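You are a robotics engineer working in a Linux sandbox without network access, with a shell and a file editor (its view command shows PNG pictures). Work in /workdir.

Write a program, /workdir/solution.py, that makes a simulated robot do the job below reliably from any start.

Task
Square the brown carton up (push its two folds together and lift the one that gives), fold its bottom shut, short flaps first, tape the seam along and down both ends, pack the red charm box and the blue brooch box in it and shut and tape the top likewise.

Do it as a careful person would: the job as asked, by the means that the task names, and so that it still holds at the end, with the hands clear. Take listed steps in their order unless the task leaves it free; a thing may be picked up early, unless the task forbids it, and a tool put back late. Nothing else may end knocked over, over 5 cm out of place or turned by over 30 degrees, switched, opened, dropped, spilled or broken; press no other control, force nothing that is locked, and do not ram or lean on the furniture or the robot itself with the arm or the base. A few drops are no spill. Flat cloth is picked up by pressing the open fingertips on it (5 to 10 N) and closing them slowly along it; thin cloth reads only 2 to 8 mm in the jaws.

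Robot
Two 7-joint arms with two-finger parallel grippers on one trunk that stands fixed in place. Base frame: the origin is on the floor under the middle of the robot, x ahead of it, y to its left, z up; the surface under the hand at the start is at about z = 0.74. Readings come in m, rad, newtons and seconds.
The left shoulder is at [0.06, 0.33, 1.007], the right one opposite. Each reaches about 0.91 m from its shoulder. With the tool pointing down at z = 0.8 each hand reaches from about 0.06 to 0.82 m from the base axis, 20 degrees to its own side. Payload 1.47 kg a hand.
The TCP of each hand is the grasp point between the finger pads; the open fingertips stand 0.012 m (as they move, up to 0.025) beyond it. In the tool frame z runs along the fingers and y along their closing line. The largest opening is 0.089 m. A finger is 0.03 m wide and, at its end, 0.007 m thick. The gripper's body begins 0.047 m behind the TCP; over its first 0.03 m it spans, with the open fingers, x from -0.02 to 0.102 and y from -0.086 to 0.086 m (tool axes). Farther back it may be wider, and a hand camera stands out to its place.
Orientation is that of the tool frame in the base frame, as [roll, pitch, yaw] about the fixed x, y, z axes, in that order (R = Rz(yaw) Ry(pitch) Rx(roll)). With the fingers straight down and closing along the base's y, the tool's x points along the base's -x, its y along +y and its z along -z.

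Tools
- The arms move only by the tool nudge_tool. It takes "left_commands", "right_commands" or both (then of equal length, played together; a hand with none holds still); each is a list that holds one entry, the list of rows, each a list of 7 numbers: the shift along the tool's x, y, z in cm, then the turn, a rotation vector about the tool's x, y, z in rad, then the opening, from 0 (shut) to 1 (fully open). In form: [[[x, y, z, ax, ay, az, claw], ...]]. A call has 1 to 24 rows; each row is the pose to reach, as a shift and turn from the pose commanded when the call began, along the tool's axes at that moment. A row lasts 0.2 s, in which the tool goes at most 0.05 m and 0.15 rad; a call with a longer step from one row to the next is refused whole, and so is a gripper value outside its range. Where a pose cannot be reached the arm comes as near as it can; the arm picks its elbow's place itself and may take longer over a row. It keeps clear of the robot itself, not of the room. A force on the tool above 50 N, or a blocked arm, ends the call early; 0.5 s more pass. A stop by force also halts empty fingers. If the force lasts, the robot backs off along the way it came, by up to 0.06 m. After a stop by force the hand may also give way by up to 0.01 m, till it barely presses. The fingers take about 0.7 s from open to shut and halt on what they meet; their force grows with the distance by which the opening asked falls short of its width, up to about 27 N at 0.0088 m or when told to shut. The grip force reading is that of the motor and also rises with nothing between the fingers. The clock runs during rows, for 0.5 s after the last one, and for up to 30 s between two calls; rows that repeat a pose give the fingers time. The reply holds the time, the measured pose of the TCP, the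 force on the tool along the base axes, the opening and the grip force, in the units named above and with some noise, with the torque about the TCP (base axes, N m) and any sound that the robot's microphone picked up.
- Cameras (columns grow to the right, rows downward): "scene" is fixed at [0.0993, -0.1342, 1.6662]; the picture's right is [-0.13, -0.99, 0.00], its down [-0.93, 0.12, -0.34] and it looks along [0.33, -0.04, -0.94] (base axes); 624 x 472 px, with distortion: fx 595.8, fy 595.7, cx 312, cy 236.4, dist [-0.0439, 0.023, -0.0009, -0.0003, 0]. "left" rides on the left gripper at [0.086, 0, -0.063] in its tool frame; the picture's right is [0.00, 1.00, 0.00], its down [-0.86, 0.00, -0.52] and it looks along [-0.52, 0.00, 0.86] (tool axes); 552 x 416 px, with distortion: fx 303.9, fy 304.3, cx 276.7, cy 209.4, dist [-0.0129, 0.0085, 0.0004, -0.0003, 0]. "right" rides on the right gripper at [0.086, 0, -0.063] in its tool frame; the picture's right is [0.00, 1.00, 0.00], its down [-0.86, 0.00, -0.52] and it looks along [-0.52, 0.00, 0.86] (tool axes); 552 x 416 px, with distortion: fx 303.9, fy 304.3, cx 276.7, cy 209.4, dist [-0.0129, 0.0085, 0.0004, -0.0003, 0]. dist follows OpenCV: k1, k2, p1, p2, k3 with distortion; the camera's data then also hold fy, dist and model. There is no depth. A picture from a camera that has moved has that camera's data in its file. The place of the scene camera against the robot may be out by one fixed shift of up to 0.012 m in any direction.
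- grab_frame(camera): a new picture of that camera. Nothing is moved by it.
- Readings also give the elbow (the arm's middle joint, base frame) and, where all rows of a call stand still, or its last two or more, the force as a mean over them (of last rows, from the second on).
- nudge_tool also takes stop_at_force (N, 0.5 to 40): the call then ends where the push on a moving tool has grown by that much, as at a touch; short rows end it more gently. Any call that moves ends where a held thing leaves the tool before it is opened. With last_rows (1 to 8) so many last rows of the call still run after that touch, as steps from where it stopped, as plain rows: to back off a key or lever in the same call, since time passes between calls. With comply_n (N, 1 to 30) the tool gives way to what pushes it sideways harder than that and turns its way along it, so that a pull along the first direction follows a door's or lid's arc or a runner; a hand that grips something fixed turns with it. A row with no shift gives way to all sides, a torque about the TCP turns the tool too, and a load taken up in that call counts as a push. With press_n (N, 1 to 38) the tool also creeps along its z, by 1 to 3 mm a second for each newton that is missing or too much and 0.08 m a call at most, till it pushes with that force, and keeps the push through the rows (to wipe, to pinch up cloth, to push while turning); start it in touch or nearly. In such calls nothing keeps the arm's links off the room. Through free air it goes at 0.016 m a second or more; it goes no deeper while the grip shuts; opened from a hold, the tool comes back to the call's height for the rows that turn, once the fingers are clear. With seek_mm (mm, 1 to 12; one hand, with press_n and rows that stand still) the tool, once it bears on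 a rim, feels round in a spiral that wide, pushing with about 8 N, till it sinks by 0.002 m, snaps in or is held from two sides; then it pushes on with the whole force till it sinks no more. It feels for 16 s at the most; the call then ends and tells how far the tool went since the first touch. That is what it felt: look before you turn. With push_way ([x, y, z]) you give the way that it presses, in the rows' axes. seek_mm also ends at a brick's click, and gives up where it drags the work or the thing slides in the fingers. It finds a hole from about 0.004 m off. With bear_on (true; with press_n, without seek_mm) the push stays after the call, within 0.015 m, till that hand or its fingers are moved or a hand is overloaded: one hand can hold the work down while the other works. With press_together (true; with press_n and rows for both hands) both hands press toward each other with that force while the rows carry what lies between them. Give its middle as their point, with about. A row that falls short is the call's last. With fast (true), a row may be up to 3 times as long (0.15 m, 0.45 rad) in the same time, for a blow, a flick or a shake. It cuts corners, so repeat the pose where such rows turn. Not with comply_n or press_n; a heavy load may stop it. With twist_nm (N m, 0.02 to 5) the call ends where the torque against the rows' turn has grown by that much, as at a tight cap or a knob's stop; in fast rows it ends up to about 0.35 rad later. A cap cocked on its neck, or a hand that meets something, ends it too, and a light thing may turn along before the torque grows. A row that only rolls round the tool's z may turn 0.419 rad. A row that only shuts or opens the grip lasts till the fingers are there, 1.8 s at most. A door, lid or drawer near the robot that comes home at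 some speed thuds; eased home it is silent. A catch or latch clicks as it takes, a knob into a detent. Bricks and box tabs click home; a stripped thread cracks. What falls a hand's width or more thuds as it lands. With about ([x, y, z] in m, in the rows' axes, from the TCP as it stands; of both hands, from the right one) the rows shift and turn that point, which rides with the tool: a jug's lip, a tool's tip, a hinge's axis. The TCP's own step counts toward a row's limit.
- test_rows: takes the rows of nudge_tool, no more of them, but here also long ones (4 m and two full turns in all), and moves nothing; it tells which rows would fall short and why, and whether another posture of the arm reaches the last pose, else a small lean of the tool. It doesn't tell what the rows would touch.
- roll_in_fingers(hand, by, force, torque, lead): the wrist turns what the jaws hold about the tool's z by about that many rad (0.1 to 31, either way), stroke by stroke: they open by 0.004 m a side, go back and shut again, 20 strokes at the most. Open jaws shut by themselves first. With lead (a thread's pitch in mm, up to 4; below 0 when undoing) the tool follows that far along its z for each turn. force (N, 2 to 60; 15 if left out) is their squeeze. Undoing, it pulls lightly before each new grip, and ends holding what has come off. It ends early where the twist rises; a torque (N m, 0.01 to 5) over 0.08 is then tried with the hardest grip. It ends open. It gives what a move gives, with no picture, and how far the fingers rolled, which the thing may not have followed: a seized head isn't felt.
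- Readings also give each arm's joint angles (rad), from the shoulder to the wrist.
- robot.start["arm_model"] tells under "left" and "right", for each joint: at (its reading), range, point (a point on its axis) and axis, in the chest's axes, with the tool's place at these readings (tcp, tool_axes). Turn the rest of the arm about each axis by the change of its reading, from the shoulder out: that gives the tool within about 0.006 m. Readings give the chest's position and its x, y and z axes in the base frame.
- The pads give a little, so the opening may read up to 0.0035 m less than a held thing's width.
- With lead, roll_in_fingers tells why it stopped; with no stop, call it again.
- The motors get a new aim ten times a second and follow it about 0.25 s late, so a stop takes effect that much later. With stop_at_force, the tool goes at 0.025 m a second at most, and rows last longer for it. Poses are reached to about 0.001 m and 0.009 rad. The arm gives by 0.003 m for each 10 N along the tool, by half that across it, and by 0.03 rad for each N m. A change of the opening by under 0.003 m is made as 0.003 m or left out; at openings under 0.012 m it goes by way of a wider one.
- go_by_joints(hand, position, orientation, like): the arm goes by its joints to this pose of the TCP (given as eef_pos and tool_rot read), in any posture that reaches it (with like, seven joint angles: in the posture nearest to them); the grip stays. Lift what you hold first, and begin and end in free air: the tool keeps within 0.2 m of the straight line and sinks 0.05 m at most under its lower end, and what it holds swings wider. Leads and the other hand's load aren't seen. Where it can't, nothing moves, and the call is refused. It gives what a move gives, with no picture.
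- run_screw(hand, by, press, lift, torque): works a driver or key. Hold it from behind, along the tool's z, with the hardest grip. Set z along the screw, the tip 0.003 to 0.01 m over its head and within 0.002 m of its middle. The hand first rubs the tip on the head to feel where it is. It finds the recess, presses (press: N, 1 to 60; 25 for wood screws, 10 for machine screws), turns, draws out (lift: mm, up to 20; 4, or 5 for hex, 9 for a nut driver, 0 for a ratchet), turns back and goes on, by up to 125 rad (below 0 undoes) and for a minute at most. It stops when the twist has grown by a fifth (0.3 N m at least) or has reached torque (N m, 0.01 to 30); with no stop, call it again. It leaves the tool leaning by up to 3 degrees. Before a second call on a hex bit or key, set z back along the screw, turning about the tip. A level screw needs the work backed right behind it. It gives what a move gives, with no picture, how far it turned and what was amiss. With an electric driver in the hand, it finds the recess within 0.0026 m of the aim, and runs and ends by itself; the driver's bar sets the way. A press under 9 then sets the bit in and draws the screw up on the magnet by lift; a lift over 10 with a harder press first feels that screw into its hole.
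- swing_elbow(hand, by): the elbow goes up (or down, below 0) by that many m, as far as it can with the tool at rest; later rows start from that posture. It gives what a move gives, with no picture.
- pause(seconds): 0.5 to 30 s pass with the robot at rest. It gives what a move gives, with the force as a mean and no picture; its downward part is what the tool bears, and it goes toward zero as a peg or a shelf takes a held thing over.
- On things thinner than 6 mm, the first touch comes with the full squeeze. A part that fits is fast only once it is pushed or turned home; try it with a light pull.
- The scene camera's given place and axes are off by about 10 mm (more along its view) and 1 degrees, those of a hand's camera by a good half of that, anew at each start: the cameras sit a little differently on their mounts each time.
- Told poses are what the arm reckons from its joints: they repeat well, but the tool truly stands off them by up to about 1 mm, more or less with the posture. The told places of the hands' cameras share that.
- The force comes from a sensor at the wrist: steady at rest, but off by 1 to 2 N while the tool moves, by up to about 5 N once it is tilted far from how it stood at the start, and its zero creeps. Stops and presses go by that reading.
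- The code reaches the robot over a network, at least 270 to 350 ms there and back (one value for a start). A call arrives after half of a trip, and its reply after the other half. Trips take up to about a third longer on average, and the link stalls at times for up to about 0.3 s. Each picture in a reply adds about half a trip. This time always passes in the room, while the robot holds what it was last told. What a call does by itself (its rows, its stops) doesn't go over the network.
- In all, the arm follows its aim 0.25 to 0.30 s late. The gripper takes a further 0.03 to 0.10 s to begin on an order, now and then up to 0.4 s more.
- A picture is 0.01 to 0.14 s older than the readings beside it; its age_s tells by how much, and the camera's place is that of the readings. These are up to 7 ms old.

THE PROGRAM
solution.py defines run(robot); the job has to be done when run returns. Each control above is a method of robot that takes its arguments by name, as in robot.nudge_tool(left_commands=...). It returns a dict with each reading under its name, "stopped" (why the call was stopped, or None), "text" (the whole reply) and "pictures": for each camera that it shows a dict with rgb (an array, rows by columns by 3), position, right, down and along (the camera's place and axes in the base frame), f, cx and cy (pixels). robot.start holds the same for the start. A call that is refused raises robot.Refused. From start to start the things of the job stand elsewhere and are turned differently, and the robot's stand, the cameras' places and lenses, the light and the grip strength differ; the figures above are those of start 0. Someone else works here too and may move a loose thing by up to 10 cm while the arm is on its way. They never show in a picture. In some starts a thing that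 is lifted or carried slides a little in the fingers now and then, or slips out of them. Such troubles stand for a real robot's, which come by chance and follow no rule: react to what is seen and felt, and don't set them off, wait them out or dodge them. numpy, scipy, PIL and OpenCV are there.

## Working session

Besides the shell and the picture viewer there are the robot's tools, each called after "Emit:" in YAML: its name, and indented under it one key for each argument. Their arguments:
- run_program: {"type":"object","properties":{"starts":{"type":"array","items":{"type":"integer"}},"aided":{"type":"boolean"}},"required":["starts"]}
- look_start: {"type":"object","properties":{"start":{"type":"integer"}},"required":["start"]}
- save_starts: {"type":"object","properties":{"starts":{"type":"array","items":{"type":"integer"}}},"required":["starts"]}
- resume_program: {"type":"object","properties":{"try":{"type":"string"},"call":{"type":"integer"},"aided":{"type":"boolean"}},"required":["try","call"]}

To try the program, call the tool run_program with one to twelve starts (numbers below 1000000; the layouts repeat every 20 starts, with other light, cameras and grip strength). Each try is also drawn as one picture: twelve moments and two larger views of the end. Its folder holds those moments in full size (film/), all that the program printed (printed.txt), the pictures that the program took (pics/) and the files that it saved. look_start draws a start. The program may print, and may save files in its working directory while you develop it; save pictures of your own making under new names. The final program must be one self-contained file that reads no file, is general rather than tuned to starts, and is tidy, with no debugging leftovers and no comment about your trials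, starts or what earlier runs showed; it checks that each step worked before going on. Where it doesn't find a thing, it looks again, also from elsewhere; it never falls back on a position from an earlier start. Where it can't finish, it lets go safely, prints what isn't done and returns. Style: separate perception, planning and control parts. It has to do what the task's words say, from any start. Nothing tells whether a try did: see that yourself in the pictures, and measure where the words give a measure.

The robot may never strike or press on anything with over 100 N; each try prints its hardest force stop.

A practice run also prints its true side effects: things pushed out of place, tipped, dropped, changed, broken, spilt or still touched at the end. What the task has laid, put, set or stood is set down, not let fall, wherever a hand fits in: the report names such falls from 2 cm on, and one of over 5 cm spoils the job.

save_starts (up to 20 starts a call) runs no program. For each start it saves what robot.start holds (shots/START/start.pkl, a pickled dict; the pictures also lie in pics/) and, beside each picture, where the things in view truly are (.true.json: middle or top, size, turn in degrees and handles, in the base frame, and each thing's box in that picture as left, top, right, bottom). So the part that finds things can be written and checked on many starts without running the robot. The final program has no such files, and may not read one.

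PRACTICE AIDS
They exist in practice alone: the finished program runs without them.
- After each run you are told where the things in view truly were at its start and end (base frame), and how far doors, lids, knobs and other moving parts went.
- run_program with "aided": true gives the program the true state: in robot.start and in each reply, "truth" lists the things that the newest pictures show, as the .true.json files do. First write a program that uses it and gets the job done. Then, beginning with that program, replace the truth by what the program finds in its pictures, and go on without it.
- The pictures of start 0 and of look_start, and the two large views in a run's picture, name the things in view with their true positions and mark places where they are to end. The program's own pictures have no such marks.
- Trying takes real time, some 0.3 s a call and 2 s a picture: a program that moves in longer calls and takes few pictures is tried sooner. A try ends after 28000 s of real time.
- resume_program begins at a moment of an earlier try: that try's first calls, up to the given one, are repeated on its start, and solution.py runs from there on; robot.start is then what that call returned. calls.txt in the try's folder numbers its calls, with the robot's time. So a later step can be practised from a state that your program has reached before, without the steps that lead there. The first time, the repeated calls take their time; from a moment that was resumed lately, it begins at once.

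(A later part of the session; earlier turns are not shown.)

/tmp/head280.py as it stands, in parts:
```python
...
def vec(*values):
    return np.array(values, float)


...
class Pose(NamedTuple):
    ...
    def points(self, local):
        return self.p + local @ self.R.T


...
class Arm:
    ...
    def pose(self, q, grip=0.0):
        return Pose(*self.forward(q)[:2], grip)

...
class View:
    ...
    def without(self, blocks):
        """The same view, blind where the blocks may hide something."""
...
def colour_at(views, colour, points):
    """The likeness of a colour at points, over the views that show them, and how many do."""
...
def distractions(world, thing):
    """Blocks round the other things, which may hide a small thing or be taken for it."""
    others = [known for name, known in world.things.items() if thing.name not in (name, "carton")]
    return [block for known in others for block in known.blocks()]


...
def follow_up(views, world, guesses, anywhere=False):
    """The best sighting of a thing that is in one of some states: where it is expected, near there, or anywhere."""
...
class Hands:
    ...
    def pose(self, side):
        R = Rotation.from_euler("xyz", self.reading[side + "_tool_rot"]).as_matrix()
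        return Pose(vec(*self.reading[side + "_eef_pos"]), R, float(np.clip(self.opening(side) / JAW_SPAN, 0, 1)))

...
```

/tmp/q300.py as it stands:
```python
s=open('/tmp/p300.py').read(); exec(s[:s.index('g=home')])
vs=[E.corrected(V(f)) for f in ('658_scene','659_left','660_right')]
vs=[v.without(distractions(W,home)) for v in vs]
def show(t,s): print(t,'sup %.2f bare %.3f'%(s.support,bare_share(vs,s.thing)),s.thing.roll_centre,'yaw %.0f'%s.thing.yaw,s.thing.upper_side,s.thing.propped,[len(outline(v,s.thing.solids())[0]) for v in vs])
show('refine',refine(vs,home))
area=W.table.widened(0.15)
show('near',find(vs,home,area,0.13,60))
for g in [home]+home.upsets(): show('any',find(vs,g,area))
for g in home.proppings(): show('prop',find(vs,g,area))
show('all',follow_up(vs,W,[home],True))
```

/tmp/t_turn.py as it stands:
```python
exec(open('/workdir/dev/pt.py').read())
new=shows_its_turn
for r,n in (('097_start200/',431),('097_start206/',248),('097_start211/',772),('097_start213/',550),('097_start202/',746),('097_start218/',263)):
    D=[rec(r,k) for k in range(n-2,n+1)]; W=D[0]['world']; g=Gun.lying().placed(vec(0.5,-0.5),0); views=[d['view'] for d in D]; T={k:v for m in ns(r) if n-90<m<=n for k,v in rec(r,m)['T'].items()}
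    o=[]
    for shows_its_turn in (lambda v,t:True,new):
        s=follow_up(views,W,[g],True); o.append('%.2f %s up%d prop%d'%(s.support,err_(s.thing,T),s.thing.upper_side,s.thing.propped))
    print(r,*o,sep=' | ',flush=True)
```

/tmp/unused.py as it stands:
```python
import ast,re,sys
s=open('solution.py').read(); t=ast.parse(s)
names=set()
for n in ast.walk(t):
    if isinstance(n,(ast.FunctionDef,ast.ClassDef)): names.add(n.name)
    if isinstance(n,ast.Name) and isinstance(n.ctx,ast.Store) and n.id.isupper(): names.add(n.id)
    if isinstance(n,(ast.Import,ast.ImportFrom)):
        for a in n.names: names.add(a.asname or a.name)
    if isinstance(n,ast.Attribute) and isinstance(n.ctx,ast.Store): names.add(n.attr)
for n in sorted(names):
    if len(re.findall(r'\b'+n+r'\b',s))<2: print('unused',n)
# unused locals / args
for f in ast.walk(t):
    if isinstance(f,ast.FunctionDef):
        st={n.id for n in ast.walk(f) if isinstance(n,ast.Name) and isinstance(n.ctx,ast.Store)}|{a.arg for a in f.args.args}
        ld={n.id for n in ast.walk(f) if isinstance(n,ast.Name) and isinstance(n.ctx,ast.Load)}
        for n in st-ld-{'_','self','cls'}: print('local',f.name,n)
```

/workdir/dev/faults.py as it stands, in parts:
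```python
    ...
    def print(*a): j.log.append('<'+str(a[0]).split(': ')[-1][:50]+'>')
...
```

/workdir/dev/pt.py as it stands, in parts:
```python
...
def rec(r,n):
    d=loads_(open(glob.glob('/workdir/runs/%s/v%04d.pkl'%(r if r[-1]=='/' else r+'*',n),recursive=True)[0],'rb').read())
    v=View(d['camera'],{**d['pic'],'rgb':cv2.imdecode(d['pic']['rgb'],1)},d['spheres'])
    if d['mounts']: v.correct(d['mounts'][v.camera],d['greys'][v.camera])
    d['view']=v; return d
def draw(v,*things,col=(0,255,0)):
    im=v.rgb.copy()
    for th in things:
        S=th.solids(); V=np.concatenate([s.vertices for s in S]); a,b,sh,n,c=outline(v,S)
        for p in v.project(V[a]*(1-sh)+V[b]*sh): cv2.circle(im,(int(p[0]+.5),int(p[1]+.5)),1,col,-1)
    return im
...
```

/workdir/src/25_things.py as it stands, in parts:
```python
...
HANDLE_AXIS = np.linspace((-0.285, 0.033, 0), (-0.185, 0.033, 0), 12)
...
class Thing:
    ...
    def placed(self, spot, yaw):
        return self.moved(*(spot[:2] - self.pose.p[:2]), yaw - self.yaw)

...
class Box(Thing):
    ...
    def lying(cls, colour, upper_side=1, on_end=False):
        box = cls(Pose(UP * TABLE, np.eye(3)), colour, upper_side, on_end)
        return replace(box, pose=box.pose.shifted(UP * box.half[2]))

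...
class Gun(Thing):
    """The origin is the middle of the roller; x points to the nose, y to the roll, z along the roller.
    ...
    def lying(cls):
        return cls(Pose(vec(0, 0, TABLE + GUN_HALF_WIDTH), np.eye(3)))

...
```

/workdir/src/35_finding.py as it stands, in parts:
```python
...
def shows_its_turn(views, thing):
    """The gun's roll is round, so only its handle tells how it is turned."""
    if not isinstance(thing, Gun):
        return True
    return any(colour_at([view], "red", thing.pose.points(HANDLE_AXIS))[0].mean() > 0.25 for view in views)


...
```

```bash
cd /workdir && cat > /tmp/t_turn2.py <<'E'
exec(open('/workdir/dev/pt.py').read())
new=shows_its_turn; ims=[]
for r,n in (('097_start211/',772),):
    D=[rec(r,k) for k in range(n-2,n+1)]; W=D[0]['world']; g=Gun.lying().placed(vec(0.5,-0.5),0); views=[d['view'] for d in D]
    for shows_its_turn in (lambda v,t:True,new):
        s=follow_up(views,W,[g],True); ims+=[draw(v,s.thing) for v in views]
        vs=[v.without(distractions(W,g)) for v in views]
        print(s.support,[(colour_at([v],'red',s.thing.pose.points(HANDLE_AXIS))[0].mean().round(2),colour_at([v],'red',s.thing.pose.points(HANDLE_AXIS))[1].mean().round(2)) for v in vs])
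show(ims,3,0.7,'t211')
E
python3 /tmp/t_turn2.py
```

```text
0.8103448275862069 [(np.float32(0.0), np.float32(0.0)), (np.float32(0.0), np.float32(0.0)), (np.float32(0.25), np.float32(0.25))]
0.6071428571428571 [(np.float32(0.0), np.float32(0.0)), (np.float32(0.0), np.float32(0.09)), (np.float32(0.38), np.float32(0.38))]
```

View /workdir/view/t211.png

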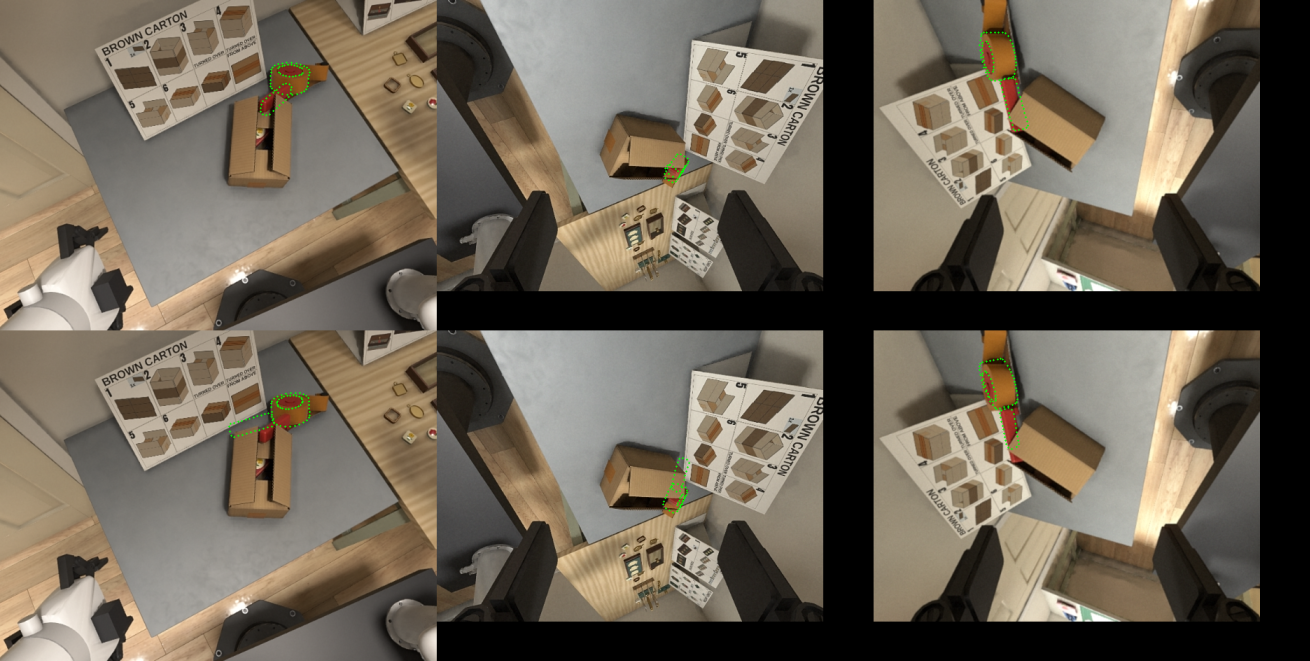

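```bash
cd /workdir && sed -i 's/HANDLE_AXIS))\[0\].mean() > 0.25/HANDLE_AXIS))[0].mean() > 0.1/' src/35_finding.py && python3 /tmp/t_turn.py && python3 /tmp/q300.py | grep -E "^(near|all)"; sleep 60; cat /tmp/sv0.txt /tmp/sv1.txt | tr '|' '\n' | awk '{print $2,$3}' | sort | uniq -c; pgrep -f t_surveys | wc -l
```

```text
097_start200/ | 0.88 1,-0,3/-0.0 up1 prop1 | 0.88 1,-0,3/-0.0 up1 prop1
097_start206/ | 0.68 1,0,-4/-0.4 up0 prop1 | 0.68 1,0,-4/-0.4 up0 prop1
097_start211/ | 0.81 147,89,41/-74.0 up1 prop1 | 0.81 147,89,41/-74.0 up1 prop1
097_start213/ | 0.50 3,-1,-0/-3.2 up0 prop0 | 0.50 3,-1,-0/-3.2 up0 prop0
097_start202/ | 0.80 7,6,-2/-1.7 up-1 prop0 | 0.80 7,6,-2/-1.7 up-1 prop0
097_start218/ | 0.87 187,161,-4/103.9 up-1 prop0 | 0.87 187,161,-4/103.9 up-1 prop0
near sup 0.09 bare 0.763 [ 0.429 -0.557  0.769] yaw -5 1 False [97, 68, 107]
all sup 0.85 bare 0.000 [ 0.425 -0.65   0.769] yaw -41 1 False [78, 66, 57]
      1  
     15 e1 
     31 e2 
     10 e3 
      2 e4 
2
```

```bash
cd /workdir && pkill -f "dev/t_surveys.py [01]"; cat src/*.py > solution.py && awk 'length>120' src/*.py; python3 /tmp/unused.py solution.py; diff bak/solution_121.py solution.py; timeout 500 python3 dev/dry.py 3 | tail -3 | cut -c1-400; cat src/*.py | cmp - solution.py && echo same
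```

```text
local likely_places score
306a307
> HANDLE_AXIS = np.linspace((-0.285, 0.033, 0), (-0.185, 0.033, 0), 12)
523c524
<         handle = mark("red", np.linspace((-0.285, 0.033, 0), (-0.185, 0.033, 0), 12), 0.012, 0.4)
---
>         handle = mark("red", HANDLE_AXIS, 0.012, 0.4)
1111a1113,1119
> def shows_its_turn(views, thing):
>     """The gun's roll is round, so only its handle tells how it is turned."""
>     if not isinstance(thing, Gun):
>         return True
>     return any(colour_at([view], "red", thing.pose.points(HANDLE_AXIS))[0].mean() > 0.1 for view in views)
> 
> 
1117,1118c1125,1127
<     return max((refine(views, guess) for guess in guesses + [thing] * bool(reach)),
<                key=lambda sighting: sighting.support, default=Sighting(thing, 0.0))
---
>     sightings = [seen for seen in (refine(views, guess) for guess in guesses) if shows_its_turn(views, seen.thing)]
>     sightings.append(refine(views, thing) if reach else Sighting(thing, 0.0))
>     return max(sightings, key=lambda sighting: sighting.support)
3 n453 93s drag squa tipp 1.0 shor carr long gun_ TAPE 1.6 .........yy tipp 1.3 tipp carr box_ pack box_ pack shor carr long gun_ TAPE 1.4 y.........y
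same
```

Emit:
run_program:
  starts: [300,306,309,310,311,313,314,315,316,317,318,321]

```text
start 300: the program ran to its end; ended at 1274 s after 689 calls; force stops 0; side effects: none; picture: runs/122_start300/film.png
truly, at the start (base frame, m): brown carton middle [0.413, -0.212, 0.742], turned -109.0 degrees; red charm box middle [0.511, 0.015, 0.755], turned 173.0 degrees; brown carton inside top [0.371, -0.198, 0.818], turned -109.0 degrees; blue brooch box middle [0.338, -0.003, 0.757], turned 3.0 degrees; brown carton back top flap middle [0.449, -0.383, 0.751], turned to 0.0 degrees (shut 90.0, open 0.0); brown carton back wall middle [0.365, -0.354, 0.751], turned to 178.0 degrees (shut 90.0, open 0.0); brown carton front top flap middle [0.497, -0.241, 0.742], turned to 0.0 degrees (shut 90.0, open 0.0); brown carton left top flap middle [0.503, -0.211, 0.748], turned to 0.0 degrees (shut 90.0, open 0.0); brown carton left wall middle [0.423, -0.184, 0.748], turned to 2.0 degrees (shut 90.0, open 0.0); brown carton back bottom flap middle [0.281, -0.326, 0.751], turned to 0.0 degrees (shut 90.0, open 0.0); carton leaflet middle [0.668, -0.22, 0.873], turned -88.0 degrees; brown carton front bottom flap middle [0.329, -0.184, 0.742], turned to 0.0 degrees (shut 90.0, open 0.0); brown carton left bottom flap middle [0.342, -0.156, 0.748], turned to 0.0 degrees (shut 90.0, open 0.0); red tape gun middle [0.385, -0.55, 0.769], turned 1.0 degrees
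truly, at the end (base frame, m): brown carton middle [0.309, -0.122, 0.792], turned 46.0 degrees; brown carton right top flap middle [0.416, -0.124, 0.839], turned to 90.0 degrees (shut 90.0, open 0.0); brown carton front top flap middle [0.337, -0.148, 0.843], turned to 90.3 degrees (shut 90.0, open 0.0); red tape gun middle [0.381, -0.552, 0.769], turned 3.0 degrees; brown carton back top flap middle [0.397, -0.197, 0.843], turned to 90.3 degrees (shut 90.0, open 0.0); brown carton right wall middle [0.441, -0.095, 0.792], turned to 87.4 degrees (shut 90.0, open 0.0); brown carton left top flap middle [0.319, -0.221, 0.839], turned to 90.0 degrees (shut 90.0, open 0.0)
truly, parts that move: brown carton back top flap turns from 90 (shut) to 0 (open) degrees: 0 at the start, -1.9 to 90.3 on the way, 90.3 at the end; brown carton back wall turns from 90 (shut) to 0 (open) degrees: 178 at the start, 45 to 178 on the way, 92.6 at the end; brown carton front top flap turns from 90 (shut) to 0 (open) degrees: 0 at the start, -2.2 to 90.6 on the way, 90.3 at the end; brown carton left top flap turns from 90 (shut) to 0 (open) degrees: 0 at the start, 0 to 127.1 on the way, 90 at the end; brown carton left wall turns from 90 (shut) to 0 (open) degrees: 2 at the start, 2 to 135 on the way, 87.4 at the end; brown carton back bottom flap turns from 90 (shut) to 0 (open) degrees: 0 at the start, -2.3 to 90.3 on the way, 90.1 at the end; brown carton front bottom flap turns from 90 (shut) to 0 (open) degrees: 0 at the start, -1.1 to 90.7 on the way, 90.1 at the end; brown carton left bottom flap turns from 90 (shut) to 0 (open) degrees: 0 at the start, 0 to 126.6 on the way, 89.9 at the end
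Could not pack the red box yet: stopped in row 5 (left hand): the force on the tool changed by as much as was asked; the commanded pose now lies on the row's line, as far along as the tool got
Could not tape the top yet: the right arm did not get through: stopped (right hand): the held thing left the tool; the commanded pose is now the measured one

start 306: the program ran to its end; ended at 1135 s after 622 calls; force stops 0; side effects: none; picture: runs/122_start306/film.png
truly, at the start (base frame, m): brown carton middle [0.494, -0.018, 0.742], turned -98.0 degrees; red charm box middle [0.604, 0.224, 0.755], turned 6.0 degrees; brown carton inside top [0.45, -0.012, 0.818], turned -98.0 degrees; blue brooch box middle [0.35, 0.183, 0.757], turned -128.0 degrees; brown carton back wall middle [0.474, -0.167, 0.751], turned to 178.0 degrees (shut 90.0, open 0.0); brown carton back bottom flap middle [0.386, -0.155, 0.751], turned to 0.0 degrees (shut 90.0, open 0.0); brown carton back top flap middle [0.562, -0.178, 0.751], turned to 0.0 degrees (shut 90.0, open 0.0); brown carton front bottom flap middle [0.406, -0.006, 0.742], turned to 0.0 degrees (shut 90.0, open 0.0); brown carton left wall middle [0.498, 0.012, 0.748], turned to 2.0 degrees (shut 90.0, open 0.0); brown carton left bottom flap middle [0.414, 0.023, 0.748], turned to 0.0 degrees (shut 90.0, open 0.0); brown carton front top flap middle [0.582, -0.03, 0.742], turned to 0.0 degrees (shut 90.0, open 0.0); red tape gun middle [0.499, -0.37, 0.769], turned 9.0 degrees; brown carton left top flap middle [0.582, 0.0, 0.748], turned to 0.0 degrees (shut 90.0, open 0.0); carton leaflet middle [0.784, -0.069, 0.873], turned -86.0 degrees
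truly, at the end (base frame, m): brown carton middle [0.478, -0.136, 0.792], turned -132.0 degrees; brown carton right top flap middle [0.372, -0.138, 0.839], turned to 90.0 degrees (shut 90.0, open 0.0); red tape gun middle [0.495, -0.373, 0.769], turned 12.0 degrees; brown carton left top flap middle [0.465, -0.037, 0.839], turned to 90.0 degrees (shut 90.0, open 0.0)
truly, parts that move: brown carton back wall turns from 90 (shut) to 0 (open) degrees: 178 at the start, 45 to 178 on the way, 92.6 at the end; brown carton back bottom flap turns from 90 (shut) to 0 (open) degrees: 0 at the start, -2.3 to 90.7 on the way, 90.1 at the end; brown carton back top flap turns from 90 (shut) to 0 (open) degrees: 0 at the start, -2.4 to 90.7 on the way, 90.3 at the end; brown carton front bottom flap turns from 90 (shut) to 0 (open) degrees: 0 at the start, 0 to 90.3 on the way, 90 at the end; brown carton left wall turns from 90 (shut) to 0 (open) degrees: 2 at the start, 2 to 135 on the way, 87.4 at the end; brown carton left bottom flap turns from 90 (shut) to 0 (open) degrees: 0 at the start, 0 to 142.9 on the way, 89.7 at the end; brown carton front top flap turns from 90 (shut) to 0 (open) degrees: 0 at the start, -0.3 to 90.3 on the way, 90.2 at the end; brown carton left top flap turns from 90 (shut) to 0 (open) degrees: 0 at the start, 0 to 128.8 on the way, 90 at the end

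start 309: the program ran to its end; ended at 1259 s after 675 calls; force stops 0; side effects: none; picture: runs/122_start309/film.png
truly, at the start (base frame, m): brown carton middle [0.436, -0.104, 0.742], turned -100.0 degrees; red charm box middle [0.484, 0.108, 0.755], turned -163.0 degrees; brown carton inside top [0.392, -0.096, 0.818], turned -100.0 degrees; blue brooch box middle [0.372, 0.112, 0.757], turned 60.0 degrees; brown carton back wall middle [0.409, -0.252, 0.751], turned to 178.0 degrees (shut 90.0, open 0.0); brown carton back bottom flap middle [0.321, -0.236, 0.751], turned to 0.0 degrees (shut 90.0, open 0.0); brown carton back top flap middle [0.496, -0.268, 0.751], turned to 0.0 degrees (shut 90.0, open 0.0); brown carton left wall middle [0.441, -0.075, 0.748], turned to 2.0 degrees (shut 90.0, open 0.0); brown carton front bottom flap middle [0.348, -0.089, 0.742], turned to 0.0 degrees (shut 90.0, open 0.0); brown carton front top flap middle [0.523, -0.12, 0.742], turned to 0.0 degrees (shut 90.0, open 0.0); brown carton left bottom flap middle [0.357, -0.06, 0.748], turned to 0.0 degrees (shut 90.0, open 0.0); brown carton left top flap middle [0.525, -0.09, 0.748], turned to 0.0 degrees (shut 90.0, open 0.0); red tape gun middle [0.502, -0.469, 0.769], turned 12.0 degrees; carton leaflet middle [0.764, -0.152, 0.873], turned -83.0 degrees
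truly, at the end (base frame, m): brown carton middle [0.321, -0.068, 0.792], turned 52.0 degrees; brown carton right top flap middle [0.427, -0.06, 0.839], turned to 90.0 degrees (shut 90.0, open 0.0); brown carton front top flap middle [0.351, -0.092, 0.843], turned to 90.3 degrees (shut 90.0, open 0.0); brown carton right wall middle [0.449, -0.029, 0.792], turned to 87.4 degrees (shut 90.0, open 0.0); brown carton back top flap middle [0.415, -0.134, 0.843], turned to 90.2 degrees (shut 90.0, open 0.0); red tape gun middle [0.499, -0.471, 0.769], turned 15.0 degrees
truly, parts that move: brown carton back wall turns from 90 (shut) to 0 (open) degrees: 178 at the start, 45 to 178 on the way, 92.6 at the end; brown carton back bottom flap turns from 90 (shut) to 0 (open) degrees: 0 at the start, -2.3 to 90.3 on the way, 90.1 at the end; brown carton back top flap turns from 90 (shut) to 0 (open) degrees: 0 at the start, 0 to 90.3 on the way, 90.2 at the end; brown carton left wall turns from 90 (shut) to 0 (open) degrees: 2 at the start, 2 to 135 on the way, 87.4 at the end; brown carton front bottom flap turns from 90 (shut) to 0 (open) degrees: 0 at the start, 0 to 90.7 on the way, 90.1 at the end; brown carton front top flap turns from 90 (shut) to 0 (open) degrees: 0 at the start, -2.3 to 90.7 on the way, 90.3 at the end; brown carton left bottom flap turns from 90 (shut) to 0 (open) degrees: 0 at the start, 0 to 137.4 on the way, 89.9 at the end; brown carton left top flap turns from 90 (shut) to 0 (open) degrees: 0 at the start, 0 to 129.4 on the way, 90 at the end

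start 310: the program ran to its end; ended at 1212 s after 667 calls; force stops 0; side effects: none; picture: runs/122_start310/film.png
truly, at the start (base frame, m): brown carton middle [0.574, -0.146, 0.742], turned -86.0 degrees; red charm box middle [0.607, 0.099, 0.755], turned -118.0 degrees; brown carton inside top [0.53, -0.149, 0.818], turned -86.0 degrees; blue brooch box middle [0.48, 0.111, 0.757], turned -8.0 degrees; brown carton front bottom flap middle [0.486, -0.153, 0.742], turned to 0.0 degrees (shut 90.0, open 0.0); brown carton left bottom flap middle [0.487, -0.122, 0.748], turned to 0.0 degrees (shut 90.0, open 0.0); brown carton back bottom flap middle [0.498, -0.302, 0.751], turned to 0.0 degrees (shut 90.0, open 0.0); brown carton left wall middle [0.572, -0.116, 0.748], turned to 2.0 degrees (shut 90.0, open 0.0); brown carton back wall middle [0.586, -0.295, 0.751], turned to 178.0 degrees (shut 90.0, open 0.0); brown carton left top flap middle [0.657, -0.109, 0.748], turned to 0.0 degrees (shut 90.0, open 0.0); brown carton front top flap middle [0.663, -0.139, 0.742], turned to 0.0 degrees (shut 90.0, open 0.0); brown carton back top flap middle [0.675, -0.288, 0.751], turned to 0.0 degrees (shut 90.0, open 0.0); red tape gun middle [0.559, -0.473, 0.769], turned 6.0 degrees; carton leaflet middle [0.821, -0.101, 0.873], turned -91.0 degrees
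truly, at the end (base frame, m): brown carton middle [0.539, -0.262, 0.792], turned -152.0 degrees; brown carton right top flap middle [0.438, -0.227, 0.839], turned to 90.0 degrees (shut 90.0, open 0.0)
truly, parts that move: brown carton front bottom flap turns from 90 (shut) to 0 (open) degrees: 0 at the start, -2.1 to 90.3 on the way, 90 at the end; brown carton left bottom flap turns from 90 (shut) to 0 (open) degrees: 0 at the start, 0 to 127.1 on the way, 89.7 at the end; brown carton back bottom flap turns from 90 (shut) to 0 (open) degrees: 0 at the start, -0.1 to 90.7 on the way, 90.1 at the end; brown carton left wall turns from 90 (shut) to 0 (open) degrees: 2 at the start, 2 to 135 on the way, 87.4 at the end; brown carton back wall turns from 90 (shut) to 0 (open) degrees: 178 at the start, 45 to 178 on the way, 92.6 at the end; brown carton left top flap turns from 90 (shut) to 0 (open) degrees: 0 at the start, 0 to 128.2 on the way, 90 at the end; brown carton front top flap turns from 90 (shut) to 0 (open) degrees: 0 at the start, -2.3 to 90.3 on the way, 90.2 at the end; brown carton back top flap turns from 90 (shut) to 0 (open) degrees: 0 at the start, -0.2 to 90.6 on the way, 90.3 at the end

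start 311: the program ran to its end; ended at 1176 s after 636 calls; force stops 0; side effects: none; picture: runs/122_start311/film.png
truly, at the start (base frame, m): brown carton middle [0.494, 0.012, 0.742], turned -84.0 degrees; red charm box middle [0.572, 0.202, 0.755], turned -132.0 degrees; brown carton inside top [0.45, 0.007, 0.818], turned -84.0 degrees; blue brooch box middle [0.422, 0.249, 0.757], turned -45.0 degrees; brown carton back bottom flap middle [0.422, -0.147, 0.751], turned to 0.0 degrees (shut 90.0, open 0.0); brown carton back wall middle [0.51, -0.138, 0.751], turned to 178.0 degrees (shut 90.0, open 0.0); brown carton back top flap middle [0.598, -0.128, 0.751], turned to 0.0 degrees (shut 90.0, open 0.0); brown carton front bottom flap middle [0.406, 0.002, 0.742], turned to 0.0 degrees (shut 90.0, open 0.0); brown carton left bottom flap middle [0.407, 0.033, 0.748], turned to 0.0 degrees (shut 90.0, open 0.0); brown carton left wall middle [0.491, 0.041, 0.748], turned to 2.0 degrees (shut 90.0, open 0.0); red tape gun middle [0.566, -0.346, 0.769], turned 11.0 degrees; brown carton front top flap middle [0.583, 0.021, 0.742], turned to 0.0 degrees (shut 90.0, open 0.0); brown carton left top flap middle [0.576, 0.05, 0.748], turned to 0.0 degrees (shut 90.0, open 0.0)
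truly, at the end (base frame, m): brown carton middle [0.526, 0.089, 0.792], turned -13.0 degrees; brown carton left top flap middle [0.445, 0.03, 0.839], turned to 90.0 degrees (shut 90.0, open 0.0); brown carton front top flap middle [0.517, 0.051, 0.843], turned to 90.3 degrees (shut 90.0, open 0.0)
truly, parts that move: brown carton back bottom flap turns from 90 (shut) to 0 (open) degrees: 0 at the start, -2.3 to 90.3 on the way, 90.1 at the end; brown carton back wall turns from 90 (shut) to 0 (open) degrees: 178 at the start, 45 to 178 on the way, 92.6 at the end; brown carton back top flap turns from 90 (shut) to 0 (open) degrees: 0 at the start, 0 to 90.7 on the way, 90.3 at the end; brown carton front bottom flap turns from 90 (shut) to 0 (open) degrees: 0 at the start, -0.5 to 90.7 on the way, 90.1 at the end; brown carton left bottom flap turns from 90 (shut) to 0 (open) degrees: 0 at the start, 0 to 128.5 on the way, 89.9 at the end; brown carton left wall turns from 90 (shut) to 0 (open) degrees: 2 at the start, 2 to 135 on the way, 87.4 at the end; brown carton front top flap turns from 90 (shut) to 0 (open) degrees: 0 at the start, -2.2 to 90.3 on the way, 90.3 at the end; brown carton left top flap turns from 90 (shut) to 0 (open) degrees: 0 at the start, 0 to 128.3 on the way, 90 at the end

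start 313: the program ran to its end; ended at 1231 s after 653 calls; force stops 0; side effects: none; picture: runs/122_start313/film.png
truly, at the start (base frame, m): brown carton middle [0.456, -0.121, 0.742], turned -80.0 degrees; red charm box middle [0.556, 0.121, 0.755], turned 121.0 degrees; brown carton inside top [0.412, -0.129, 0.818], turned -80.0 degrees; blue brooch box middle [0.359, 0.096, 0.757], turned 169.0 degrees; brown carton back bottom flap middle [0.395, -0.285, 0.751], turned to 0.0 degrees (shut 90.0, open 0.0); brown carton back wall middle [0.482, -0.269, 0.751], turned to 178.0 degrees (shut 90.0, open 0.0); brown carton front bottom flap middle [0.368, -0.137, 0.742], turned to 0.0 degrees (shut 90.0, open 0.0); brown carton left bottom flap middle [0.367, -0.107, 0.748], turned to 0.0 degrees (shut 90.0, open 0.0); brown carton left wall middle [0.45, -0.092, 0.748], turned to 2.0 degrees (shut 90.0, open 0.0); brown carton back top flap middle [0.57, -0.253, 0.751], turned to 0.0 degrees (shut 90.0, open 0.0); brown carton front top flap middle [0.543, -0.106, 0.742], turned to 0.0 degrees (shut 90.0, open 0.0); brown carton left top flap middle [0.534, -0.077, 0.748], turned to 0.0 degrees (shut 90.0, open 0.0); red tape gun middle [0.468, -0.461, 0.769], turned 3.0 degrees; carton leaflet middle [0.752, -0.096, 0.873], turned -88.0 degrees
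truly, at the end (base frame, m): brown carton middle [0.446, -0.134, 0.792], turned 29.0 degrees; red tape gun middle [0.466, -0.462, 0.769], turned 5.0 degrees; brown carton left top flap middle [0.423, -0.234, 0.839], turned to 90.0 degrees (shut 90.0, open 0.0); brown carton back top flap middle [0.504, -0.234, 0.843], turned to 90.3 degrees (shut 90.0, open 0.0)
truly, parts that move: brown carton back bottom flap turns from 90 (shut) to 0 (open) degrees: 0 at the start, -2.3 to 90.7 on the way, 90 at the end; brown carton back wall turns from 90 (shut) to 0 (open) degrees: 178 at the start, 45 to 178 on the way, 91 at the end; brown carton front bottom flap turns from 90 (shut) to 0 (open) degrees: 0 at the start, -0.2 to 90.3 on the way, 90.1 at the end; brown carton left bottom flap turns from 90 (shut) to 0 (open) degrees: 0 at the start, 0 to 129.5 on the way, 89.9 at the end; brown carton left wall turns from 90 (shut) to 0 (open) degrees: 2 at the start, 2 to 135 on the way, 89 at the end; brown carton back top flap turns from 90 (shut) to 0 (open) degrees: 0 at the start, -2.3 to 90.3 on the way, 90.3 at the end; brown carton front top flap turns from 90 (shut) to 0 (open) degrees: 0 at the start, 0 to 91 on the way, 90.3 at the end; brown carton left top flap turns from 90 (shut) to 0 (open) degrees: 0 at the start, 0 to 128.6 on the way, 90 at the end

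start 314: the program ran to its end; ended at 1206 s after 643 calls; force stops 0; side effects: none; picture: runs/122_start314/film.png
truly, at the start (base frame, m): brown carton middle [0.512, -0.007, 0.742], turned -107.0 degrees; red charm box middle [0.601, 0.223, 0.755], turned -121.0 degrees; brown carton inside top [0.469, 0.006, 0.818], turned -107.0 degrees; blue brooch box middle [0.453, 0.224, 0.757], turned 80.0 degrees; brown carton back wall middle [0.468, -0.15, 0.751], turned to 178.0 degrees (shut 90.0, open 0.0); brown carton back bottom flap middle [0.383, -0.124, 0.751], turned to 0.0 degrees (shut 90.0, open 0.0); brown carton right wall middle [0.46, -0.179, 0.744], turned to 2.0 degrees (shut 90.0, open 0.0); brown carton right bottom flap middle [0.378, -0.154, 0.744], turned to -0.0 degrees (shut 90.0, open 0.0); brown carton back top flap middle [0.553, -0.176, 0.751], turned to 0.0 degrees (shut 90.0, open 0.0); brown carton right top flap middle [0.541, -0.203, 0.744], turned to -0.0 degrees (shut 90.0, open 0.0); brown carton front bottom flap middle [0.427, 0.019, 0.742], turned to 0.0 degrees (shut 90.0, open 0.0); brown carton left wall middle [0.521, 0.022, 0.748], turned to 2.0 degrees (shut 90.0, open 0.0); brown carton left bottom flap middle [0.44, 0.047, 0.748], turned to 0.0 degrees (shut 90.0, open 0.0); brown carton front top flap middle [0.597, -0.032, 0.742], turned to 0.0 degrees (shut 90.0, open 0.0); red tape gun middle [0.529, -0.354, 0.769], turned 7.0 degrees; brown carton left top flap middle [0.602, -0.002, 0.748], turned to 0.0 degrees (shut 90.0, open 0.0)
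truly, at the end (base frame, m): brown carton middle [0.503, 0.038, 0.792], turned 176.0 degrees; brown carton back top flap middle [0.505, 0.153, 0.843], turned to 90.3 degrees (shut 90.0, open 0.0); brown carton right top flap middle [0.437, 0.121, 0.839], turned to 90.0 degrees (shut 90.0, open 0.0); brown carton front top flap middle [0.506, 0.076, 0.843], turned to 90.3 degrees (shut 90.0, open 0.0); brown carton back wall middle [0.508, 0.191, 0.792], turned to 92.6 degrees (shut 90.0, open 0.0); brown carton right wall middle [0.399, 0.122, 0.792], turned to 87.4 degrees (shut 90.0, open 0.0); brown carton left top flap middle [0.574, 0.108, 0.839], turned to 90.0 degrees (shut 90.0, open 0.0)
truly, parts that move: brown carton back wall turns from 90 (shut) to 0 (open) degrees: 178 at the start, 45 to 178 on the way, 92.6 at the end; brown carton back bottom flap turns from 90 (shut) to 0 (open) degrees: 0 at the start, -0.7 to 90.3 on the way, 90 at the end; brown carton right wall turns from 90 (shut) to 0 (open) degrees: 2 at the start, 2 to 135 on the way, 87.4 at the end; brown carton right bottom flap turns from 90 (shut) to 0 (open) degrees: -0 at the start, -0 to 131.8 on the way, 89.9 at the end; brown carton back top flap turns from 90 (shut) to 0 (open) degrees: 0 at the start, -1.6 to 90.3 on the way, 90.3 at the end; brown carton right top flap turns from 90 (shut) to 0 (open) degrees: -0 at the start, -0 to 127.5 on the way, 90 at the end; brown carton front bottom flap turns from 90 (shut) to 0 (open) degrees: 0 at the start, -2.4 to 90.7 on the way, 90 at the end; brown carton left wall turns from 90 (shut) to 0 (open) degrees: 2 at the start, 2 to 135 on the way, 87.4 at the end

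start 315: the program ran to its end; ended at 1238 s after 651 calls; force stops 0; side effects: none; picture: runs/122_start315/film.png
truly, at the start (base frame, m): brown carton middle [0.447, -0.182, 0.742], turned -95.0 degrees; red charm box middle [0.649, 0.037, 0.755], turned -127.0 degrees; brown carton inside top [0.403, -0.179, 0.818], turned -95.0 degrees; blue brooch box middle [0.405, 0.05, 0.757], turned 0.0 degrees; brown carton back top flap middle [0.523, -0.339, 0.751], turned to 0.0 degrees (shut 90.0, open 0.0); brown carton back wall middle [0.435, -0.332, 0.751], turned to 178.0 degrees (shut 90.0, open 0.0); carton leaflet middle [0.757, -0.269, 0.873], turned -91.0 degrees; brown carton front top flap middle [0.536, -0.19, 0.742], turned to 0.0 degrees (shut 90.0, open 0.0); red tape gun middle [0.463, -0.548, 0.769], turned 4.0 degrees; brown carton left top flap middle [0.535, -0.16, 0.748], turned to 0.0 degrees (shut 90.0, open 0.0); brown carton back bottom flap middle [0.346, -0.324, 0.751], turned to 0.0 degrees (shut 90.0, open 0.0); brown carton left wall middle [0.45, -0.152, 0.748], turned to 2.0 degrees (shut 90.0, open 0.0); brown carton left bottom flap middle [0.365, -0.145, 0.748], turned to 0.0 degrees (shut 90.0, open 0.0); brown carton front bottom flap middle [0.359, -0.175, 0.742], turned to 0.0 degrees (shut 90.0, open 0.0)
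truly, at the end (base frame, m): brown carton middle [0.366, -0.03, 0.792], turned 48.0 degrees; brown carton front top flap middle [0.395, -0.055, 0.843], turned to 90.3 degrees (shut 90.0, open 0.0); brown carton right top flap middle [0.473, -0.028, 0.839], turned to 90.0 degrees (shut 90.0, open 0.0); brown carton back top flap middle [0.457, -0.102, 0.843], turned to 90.3 degrees (shut 90.0, open 0.0); brown carton left top flap middle [0.379, -0.129, 0.839], turned to 90.0 degrees (shut 90.0, open 0.0); brown carton right wall middle [0.497, 0.001, 0.792], turned to 87.4 degrees (shut 90.0, open 0.0); red tape gun middle [0.456, -0.547, 0.769], turned 6.0 degrees; brown carton left wall middle [0.355, -0.159, 0.792], turned to 87.4 degrees (shut 90.0, open 0.0); brown carton back wall middle [0.486, -0.127, 0.792], turned to 92.6 degrees (shut 90.0, open 0.0)
truly, parts that move: brown carton back top flap turns from 90 (shut) to 0 (open) degrees: 0 at the start, -2.4 to 90.3 on the way, 90.3 at the end; brown carton back wall turns from 90 (shut) to 0 (open) degrees: 178 at the start, 45 to 178 on the way, 92.6 at the end; brown carton front top flap turns from 90 (shut) to 0 (open) degrees: 0 at the start, -1.9 to 90.7 on the way, 90.3 at the end; brown carton left top flap turns from 90 (shut) to 0 (open) degrees: 0 at the start, 0 to 127.2 on the way, 90 at the end; brown carton back bottom flap turns from 90 (shut) to 0 (open) degrees: 0 at the start, -2.4 to 90.3 on the way, 90.1 at the end; brown carton left wall turns from 90 (shut) to 0 (open) degrees: 2 at the start, 2 to 135 on the way, 87.4 at the end; brown carton left bottom flap turns from 90 (shut) to 0 (open) degrees: 0 at the start, 0 to 130.4 on the way, 89.8 at the end; brown carton front bottom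 flap turns from 90 (shut) to 0 (open) degrees: 0 at the start, -0.1 to 90.7 on the way, 90.1 at the end

start 316: the program ran to its end; ended at 1202 s after 655 calls; force stops 0; side effects: none; picture: runs/122_start316/film.png
truly, at the start (base frame, m): brown carton middle [0.481, -0.127, 0.742], turned -79.0 degrees; red charm box middle [0.568, 0.12, 0.755], turned -103.0 degrees; brown carton inside top [0.438, -0.136, 0.818], turned -79.0 degrees; blue brooch box middle [0.411, 0.075, 0.757], turned -149.0 degrees; brown carton left bottom flap middle [0.392, -0.115, 0.748], turned to 0.0 degrees (shut 90.0, open 0.0); brown carton front bottom flap middle [0.394, -0.145, 0.742], turned to 0.0 degrees (shut 90.0, open 0.0); brown carton back bottom flap middle [0.424, -0.292, 0.751], turned to 0.0 degrees (shut 90.0, open 0.0); brown carton left wall middle [0.475, -0.098, 0.748], turned to 2.0 degrees (shut 90.0, open 0.0); brown carton back wall middle [0.511, -0.274, 0.751], turned to 178.0 degrees (shut 90.0, open 0.0); brown carton left top flap middle [0.559, -0.081, 0.748], turned to 0.0 degrees (shut 90.0, open 0.0); brown carton front top flap middle [0.568, -0.11, 0.742], turned to 0.0 degrees (shut 90.0, open 0.0); brown carton back top flap middle [0.598, -0.257, 0.751], turned to 0.0 degrees (shut 90.0, open 0.0); red tape gun middle [0.533, -0.453, 0.769], turned 5.0 degrees
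truly, at the end (base frame, m): brown carton middle [0.512, -0.276, 0.792], turned -154.0 degrees; brown carton right top flap middle [0.413, -0.238, 0.839], turned to 90.0 degrees (shut 90.0, open 0.0); brown carton front top flap middle [0.495, -0.242, 0.843], turned to 90.3 degrees (shut 90.0, open 0.0)
truly, parts that move: brown carton left bottom flap turns from 90 (shut) to 0 (open) degrees: 0 at the start, 0 to 129.6 on the way, 89.7 at the end; brown carton front bottom flap turns from 90 (shut) to 0 (open) degrees: 0 at the start, -2.1 to 90.3 on the way, 90 at the end; brown carton back bottom flap turns from 90 (shut) to 0 (open) degrees: 0 at the start, 0 to 90.7 on the way, 90.1 at the end; brown carton left wall turns from 90 (shut) to 0 (open) degrees: 2 at the start, 2 to 135 on the way, 87.4 at the end; brown carton back wall turns from 90 (shut) to 0 (open) degrees: 178 at the start, 45 to 178 on the way, 92.6 at the end; brown carton left top flap turns from 90 (shut) to 0 (open) degrees: 0 at the start, 0 to 128.7 on the way, 90 at the end; brown carton front top flap turns from 90 (shut) to 0 (open) degrees: 0 at the start, -2.2 to 90.3 on the way, 90.3 at the end; brown carton back top flap turns from 90 (shut) to 0 (open) degrees: 0 at the start, -0.5 to 90.3 on the way, 90.3 at the end

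start 317: the program ran to its end; ended at 1311 s after 704 calls; force stops 0; side effects: none; picture: runs/122_start317/film.png
truly, at the start (base frame, m): brown carton middle [0.419, -0.039, 0.742], turned -88.0 degrees; red charm box middle [0.576, 0.195, 0.755], turned -24.0 degrees; brown carton inside top [0.374, -0.041, 0.818], turned -88.0 degrees; blue brooch box middle [0.42, 0.144, 0.757], turned 123.0 degrees; brown carton back wall middle [0.423, -0.189, 0.751], turned to 178.0 degrees (shut 90.0, open 0.0); brown carton back top flap middle [0.512, -0.187, 0.751], turned to 0.0 degrees (shut 90.0, open 0.0); brown carton back bottom flap middle [0.334, -0.192, 0.751], turned to 0.0 degrees (shut 90.0, open 0.0); brown carton left wall middle [0.418, -0.009, 0.748], turned to 2.0 degrees (shut 90.0, open 0.0); brown carton front top flap middle [0.507, -0.037, 0.742], turned to 0.0 degrees (shut 90.0, open 0.0); brown carton left top flap middle [0.503, -0.007, 0.748], turned to 0.0 degrees (shut 90.0, open 0.0); brown carton front bottom flap middle [0.33, -0.042, 0.742], turned to 0.0 degrees (shut 90.0, open 0.0); brown carton left bottom flap middle [0.333, -0.012, 0.748], turned to 0.0 degrees (shut 90.0, open 0.0); red tape gun middle [0.503, -0.403, 0.769], turned 0.0 degrees; carton leaflet middle [0.8, -0.066, 0.873], turned -93.0 degrees
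truly, at the end (base frame, m): brown carton middle [0.554, 0.077, 0.792], turned -14.0 degrees; brown carton left top flap middle [0.473, 0.02, 0.839], turned to 90.0 degrees (shut 90.0, open 0.0); brown carton front top flap middle [0.545, 0.04, 0.843], turned to 90.3 degrees (shut 90.0, open 0.0); brown carton left wall middle [0.435, 0.027, 0.792], turned to 87.4 degrees (shut 90.0, open 0.0); red tape gun middle [0.498, -0.401, 0.769], turned 2.0 degrees; brown carton back top flap middle [0.533, -0.037, 0.843], turned to 90.2 degrees (shut 90.0, open 0.0)
truly, parts that move: brown carton back wall turns from 90 (shut) to 0 (open) degrees: 178 at the start, 45 to 178 on the way, 92.6 at the end; brown carton back top flap turns from 90 (shut) to 0 (open) degrees: 0 at the start, -1.4 to 90.7 on the way, 90.2 at the end; brown carton back bottom flap turns from 90 (shut) to 0 (open) degrees: 0 at the start, -0.1 to 90.7 on the way, 90.1 at the end; brown carton left wall turns from 90 (shut) to 0 (open) degrees: 2 at the start, 2 to 135 on the way, 87.4 at the end; brown carton front top flap turns from 90 (shut) to 0 (open) degrees: 0 at the start, -2.2 to 90.3 on the way, 90.3 at the end; brown carton left top flap turns from 90 (shut) to 0 (open) degrees: 0 at the start, 0 to 127.3 on the way, 90 at the end; brown carton front bottom flap turns from 90 (shut) to 0 (open) degrees: 0 at the start, -2.4 to 90.3 on the way, 90.1 at the end; brown carton left bottom flap turns from 90 (shut) to 0 (open) degrees: 0 at the start, 0 to 129.4 on the way, 89.9 at the end
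Could not pack the red box yet: stopped in row 8 (left hand): the held thing left the tool; the commanded pose is now the measured one
Could not pack the red box yet: the left arm did not get through: stopped (left hand): the held thing left the tool; the commanded pose is now the measured one

start 318: the program ran to its end; ended at 1403 s after 775 calls; force stops 0; side effects: none; picture: runs/122_start318/film.png
truly, at the start (base frame, m): brown carton middle [0.56, -0.093, 0.742], turned -97.0 degrees; red charm box middle [0.704, 0.07, 0.755], turned 66.0 degrees; brown carton inside top [0.516, -0.088, 0.818], turned -97.0 degrees; blue brooch box middle [0.557, 0.104, 0.757], turned -14.0 degrees; brown carton back bottom flap middle [0.454, -0.231, 0.751], turned to 0.0 degrees (shut 90.0, open 0.0); brown carton back wall middle [0.542, -0.242, 0.751], turned to 178.0 degrees (shut 90.0, open 0.0); brown carton left bottom flap middle [0.479, -0.053, 0.748], turned to 0.0 degrees (shut 90.0, open 0.0); brown carton front bottom flap middle [0.472, -0.082, 0.742], turned to 0.0 degrees (shut 90.0, open 0.0); brown carton back top flap middle [0.63, -0.252, 0.751], turned to 0.0 degrees (shut 90.0, open 0.0); brown carton left wall middle [0.564, -0.063, 0.748], turned to 2.0 degrees (shut 90.0, open 0.0); red tape gun middle [0.55, -0.457, 0.769], turned -2.0 degrees; brown carton front top flap middle [0.648, -0.104, 0.742], turned to 0.0 degrees (shut 90.0, open 0.0); brown carton left top flap middle [0.648, -0.073, 0.748], turned to 0.0 degrees (shut 90.0, open 0.0)
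truly, at the end (base frame, m): brown carton middle [0.549, -0.163, 0.792], turned 155.0 degrees; brown carton right top flap middle [0.517, -0.062, 0.839], turned to 90.0 degrees (shut 90.0, open 0.0); brown carton back top flap middle [0.592, -0.055, 0.843], turned to 90.3 degrees (shut 90.0, open 0.0)
truly, parts that move: brown carton back bottom flap turns from 90 (shut) to 0 (open) degrees: 0 at the start, -2.3 to 90.3 on the way, 90.1 at the end; brown carton back wall turns from 90 (shut) to 0 (open) degrees: 178 at the start, 45 to 178 on the way, 92.6 at the end; brown carton left bottom flap turns from 90 (shut) to 0 (open) degrees: 0 at the start, 0 to 126.9 on the way, 89.7 at the end; brown carton front bottom flap turns from 90 (shut) to 0 (open) degrees: 0 at the start, -1.5 to 90.7 on the way, 90.1 at the end; brown carton back top flap turns from 90 (shut) to 0 (open) degrees: 0 at the start, -2.3 to 90.3 on the way, 90.3 at the end; brown carton left wall turns from 90 (shut) to 0 (open) degrees: 2 at the start, 2 to 135 on the way, 87.4 at the end; brown carton front top flap turns from 90 (shut) to 0 (open) degrees: 0 at the start, -1.6 to 90.3 on the way, 90.3 at the end; brown carton left top flap turns from 90 (shut) to 0 (open) degrees: 0 at the start, 0 to 128.3 on the way, 90 at the end
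Could not tape the bottom yet: the tape does not cover the seam and both ends

start 321: the program ran to its end; ended at 1273 s after 669 calls; force stops 0; side effects: none; picture: runs/122_start321/film.png
truly, at the start (base frame, m): brown carton middle [0.572, -0.11, 0.742], turned -91.0 degrees; red charm box middle [0.637, 0.117, 0.755], turned 106.0 degrees; brown carton inside top [0.528, -0.11, 0.818], turned -91.0 degrees; blue brooch box middle [0.495, 0.1, 0.757], turned -98.0 degrees; brown carton back bottom flap middle [0.48, -0.258, 0.751], turned to 0.0 degrees (shut 90.0, open 0.0); brown carton front bottom flap middle [0.483, -0.109, 0.742], turned to 0.0 degrees (shut 90.0, open 0.0); brown carton left bottom flap middle [0.488, -0.079, 0.748], turned to 0.0 degrees (shut 90.0, open 0.0); brown carton back wall middle [0.569, -0.26, 0.751], turned to 178.0 degrees (shut 90.0, open 0.0); brown carton left wall middle [0.573, -0.08, 0.748], turned to 2.0 degrees (shut 90.0, open 0.0); brown carton back top flap middle [0.658, -0.262, 0.751], turned to 0.0 degrees (shut 90.0, open 0.0); brown carton front top flap middle [0.661, -0.112, 0.742], turned to 0.0 degrees (shut 90.0, open 0.0); brown carton left top flap middle [0.658, -0.082, 0.748], turned to 0.0 degrees (shut 90.0, open 0.0)
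truly, at the end (base frame, m): brown carton middle [0.637, 0.004, 0.792], turned -25.0 degrees; brown carton left top flap middle [0.546, -0.037, 0.839], turned to 90.0 degrees (shut 90.0, open 0.0); brown carton left wall middle [0.511, -0.022, 0.792], turned to 87.4 degrees (shut 90.0, open 0.0); brown carton front top flap middle [0.621, -0.031, 0.843], turned to 90.3 degrees (shut 90.0, open 0.0); brown carton back top flap middle [0.595, -0.103, 0.843], turned to 90.3 degrees (shut 90.0, open 0.0)
truly, parts that move: brown carton back bottom flap turns from 90 (shut) to 0 (open) degrees: 0 at the start, -0.5 to 90.7 on the way, 90.1 at the end; brown carton front bottom flap turns from 90 (shut) to 0 (open) degrees: 0 at the start, -2.3 to 90.3 on the way, 90.1 at the end; brown carton left bottom flap turns from 90 (shut) to 0 (open) degrees: 0 at the start, 0 to 123.4 on the way, 89.9 at the end; brown carton back wall turns from 90 (shut) to 0 (open) degrees: 178 at the start, 45 to 178 on the way, 92.6 at the end; brown carton left wall turns from 90 (shut) to 0 (open) degrees: 2 at the start, 2 to 135 on the way, 87.4 at the end; brown carton back top flap turns from 90 (shut) to 0 (open) degrees: 0 at the start, -1.8 to 90.3 on the way, 90.3 at the end; brown carton front top flap turns from 90 (shut) to 0 (open) degrees: 0 at the start, -2.4 to 90.3 on the way, 90.3 at the end; brown carton left top flap turns from 90 (shut) to 0 (open) degrees: 0 at the start, 0 to 128.6 on the way, 90 at the end
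```

```bash
cd /workdir && cmp solution.py runs/122_start321/solution.py && cat src/*.py | cmp - solution.py && cp solution.py bak/solution_122.py && mkdir -p bak/src_122 && cp src/*.py bak/src_122/ && echo backed up; cat dev/proof.py; python3 dev/proof.py 122 proof122 && ls -la view/proof122.png
```

```text
backed up
# proof.py RUNPREFIX [name]: per start bottom taped (scene + two hand views), packed, top taped (scene + two hand views)
import sys,glob,cv2,numpy as np
def blob(im):
    h=cv2.cvtColor(cv2.GaussianBlur(im,(0,0),2),cv2.COLOR_BGR2HSV); return h
def tape_at(im):
    h=blob(im); m=((h[...,0]>8)&(h[...,0]<24)&(h[...,1]>np.percentile(h[...,1],93))).astype(np.float32)
    yy,xx=np.mgrid[:m.shape[0],:m.shape[1]]; w=cv2.GaussianBlur(m,(0,0),45)*np.exp(-((xx/m.shape[1]-.48)**2+(yy/m.shape[0]-.5)**2)/.12); return np.unravel_index(w.argmax(),w.shape)
def crop(im,c,r):
    y,x=[int(np.clip(a,r,n-r)) for a,n in zip(c,im.shape)]; return cv2.resize(im[y-r:y+r,x-r:x+r],(128,128),interpolation=cv2.INTER_AREA)
rows=[]
for d in sorted(glob.glob('/workdir/runs/%s_*'%sys.argv[1])):
    F=sorted((int(f.split('/')[-1].split('_')[0]),f.split('_')[-1][:-4],f) for f in glob.glob(d+'/pics/*.png')); S=[f for f in F if f[1]=='scene']
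    G=[i for i in range(2,len(S)) if S[i][0]-S[i-1][0]>45]; t=[]
    def taped(i):
        im=cv2.imread(S[i][2]); H=[f for f in F if f[1]!='scene' and S[i][0]<f[0]<(S[i+1][0] if i+1<len(S) else 1e9)][-2:]
        return [crop(im,tape_at(im),125)]+[crop(x,tape_at(x),135) for x in (cv2.imread(f[2]) for f in H)]
    if G: t+=taped(G[0])
    if len(G)>1:
        im=cv2.imread(S[G[-1]-11][2]); t+=[crop(im,tape_at(im),135)]+taped(G[-1])
    t+=[np.zeros((128,128,3),np.uint8)]*(7-len(t)); r=np.hstack(t); cv2.putText(r,d.split('start')[1],(2,14),0,.5,(255,255,0),2); rows.append(np.pad(r,((0,3),(0,8),(0,0))))
rows+=[rows[0]*0]*(len(rows)%2); cv2.imwrite('/workdir/view/%s.png'%(sys.argv[2:]or['proof'])[0],np.vstack([np.hstack(rows[i:i+2]) for i in range(0,len(rows),2)]))
-rw-r--r-- 1 agent agent 2201768 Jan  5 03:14 view/proof122.png
```

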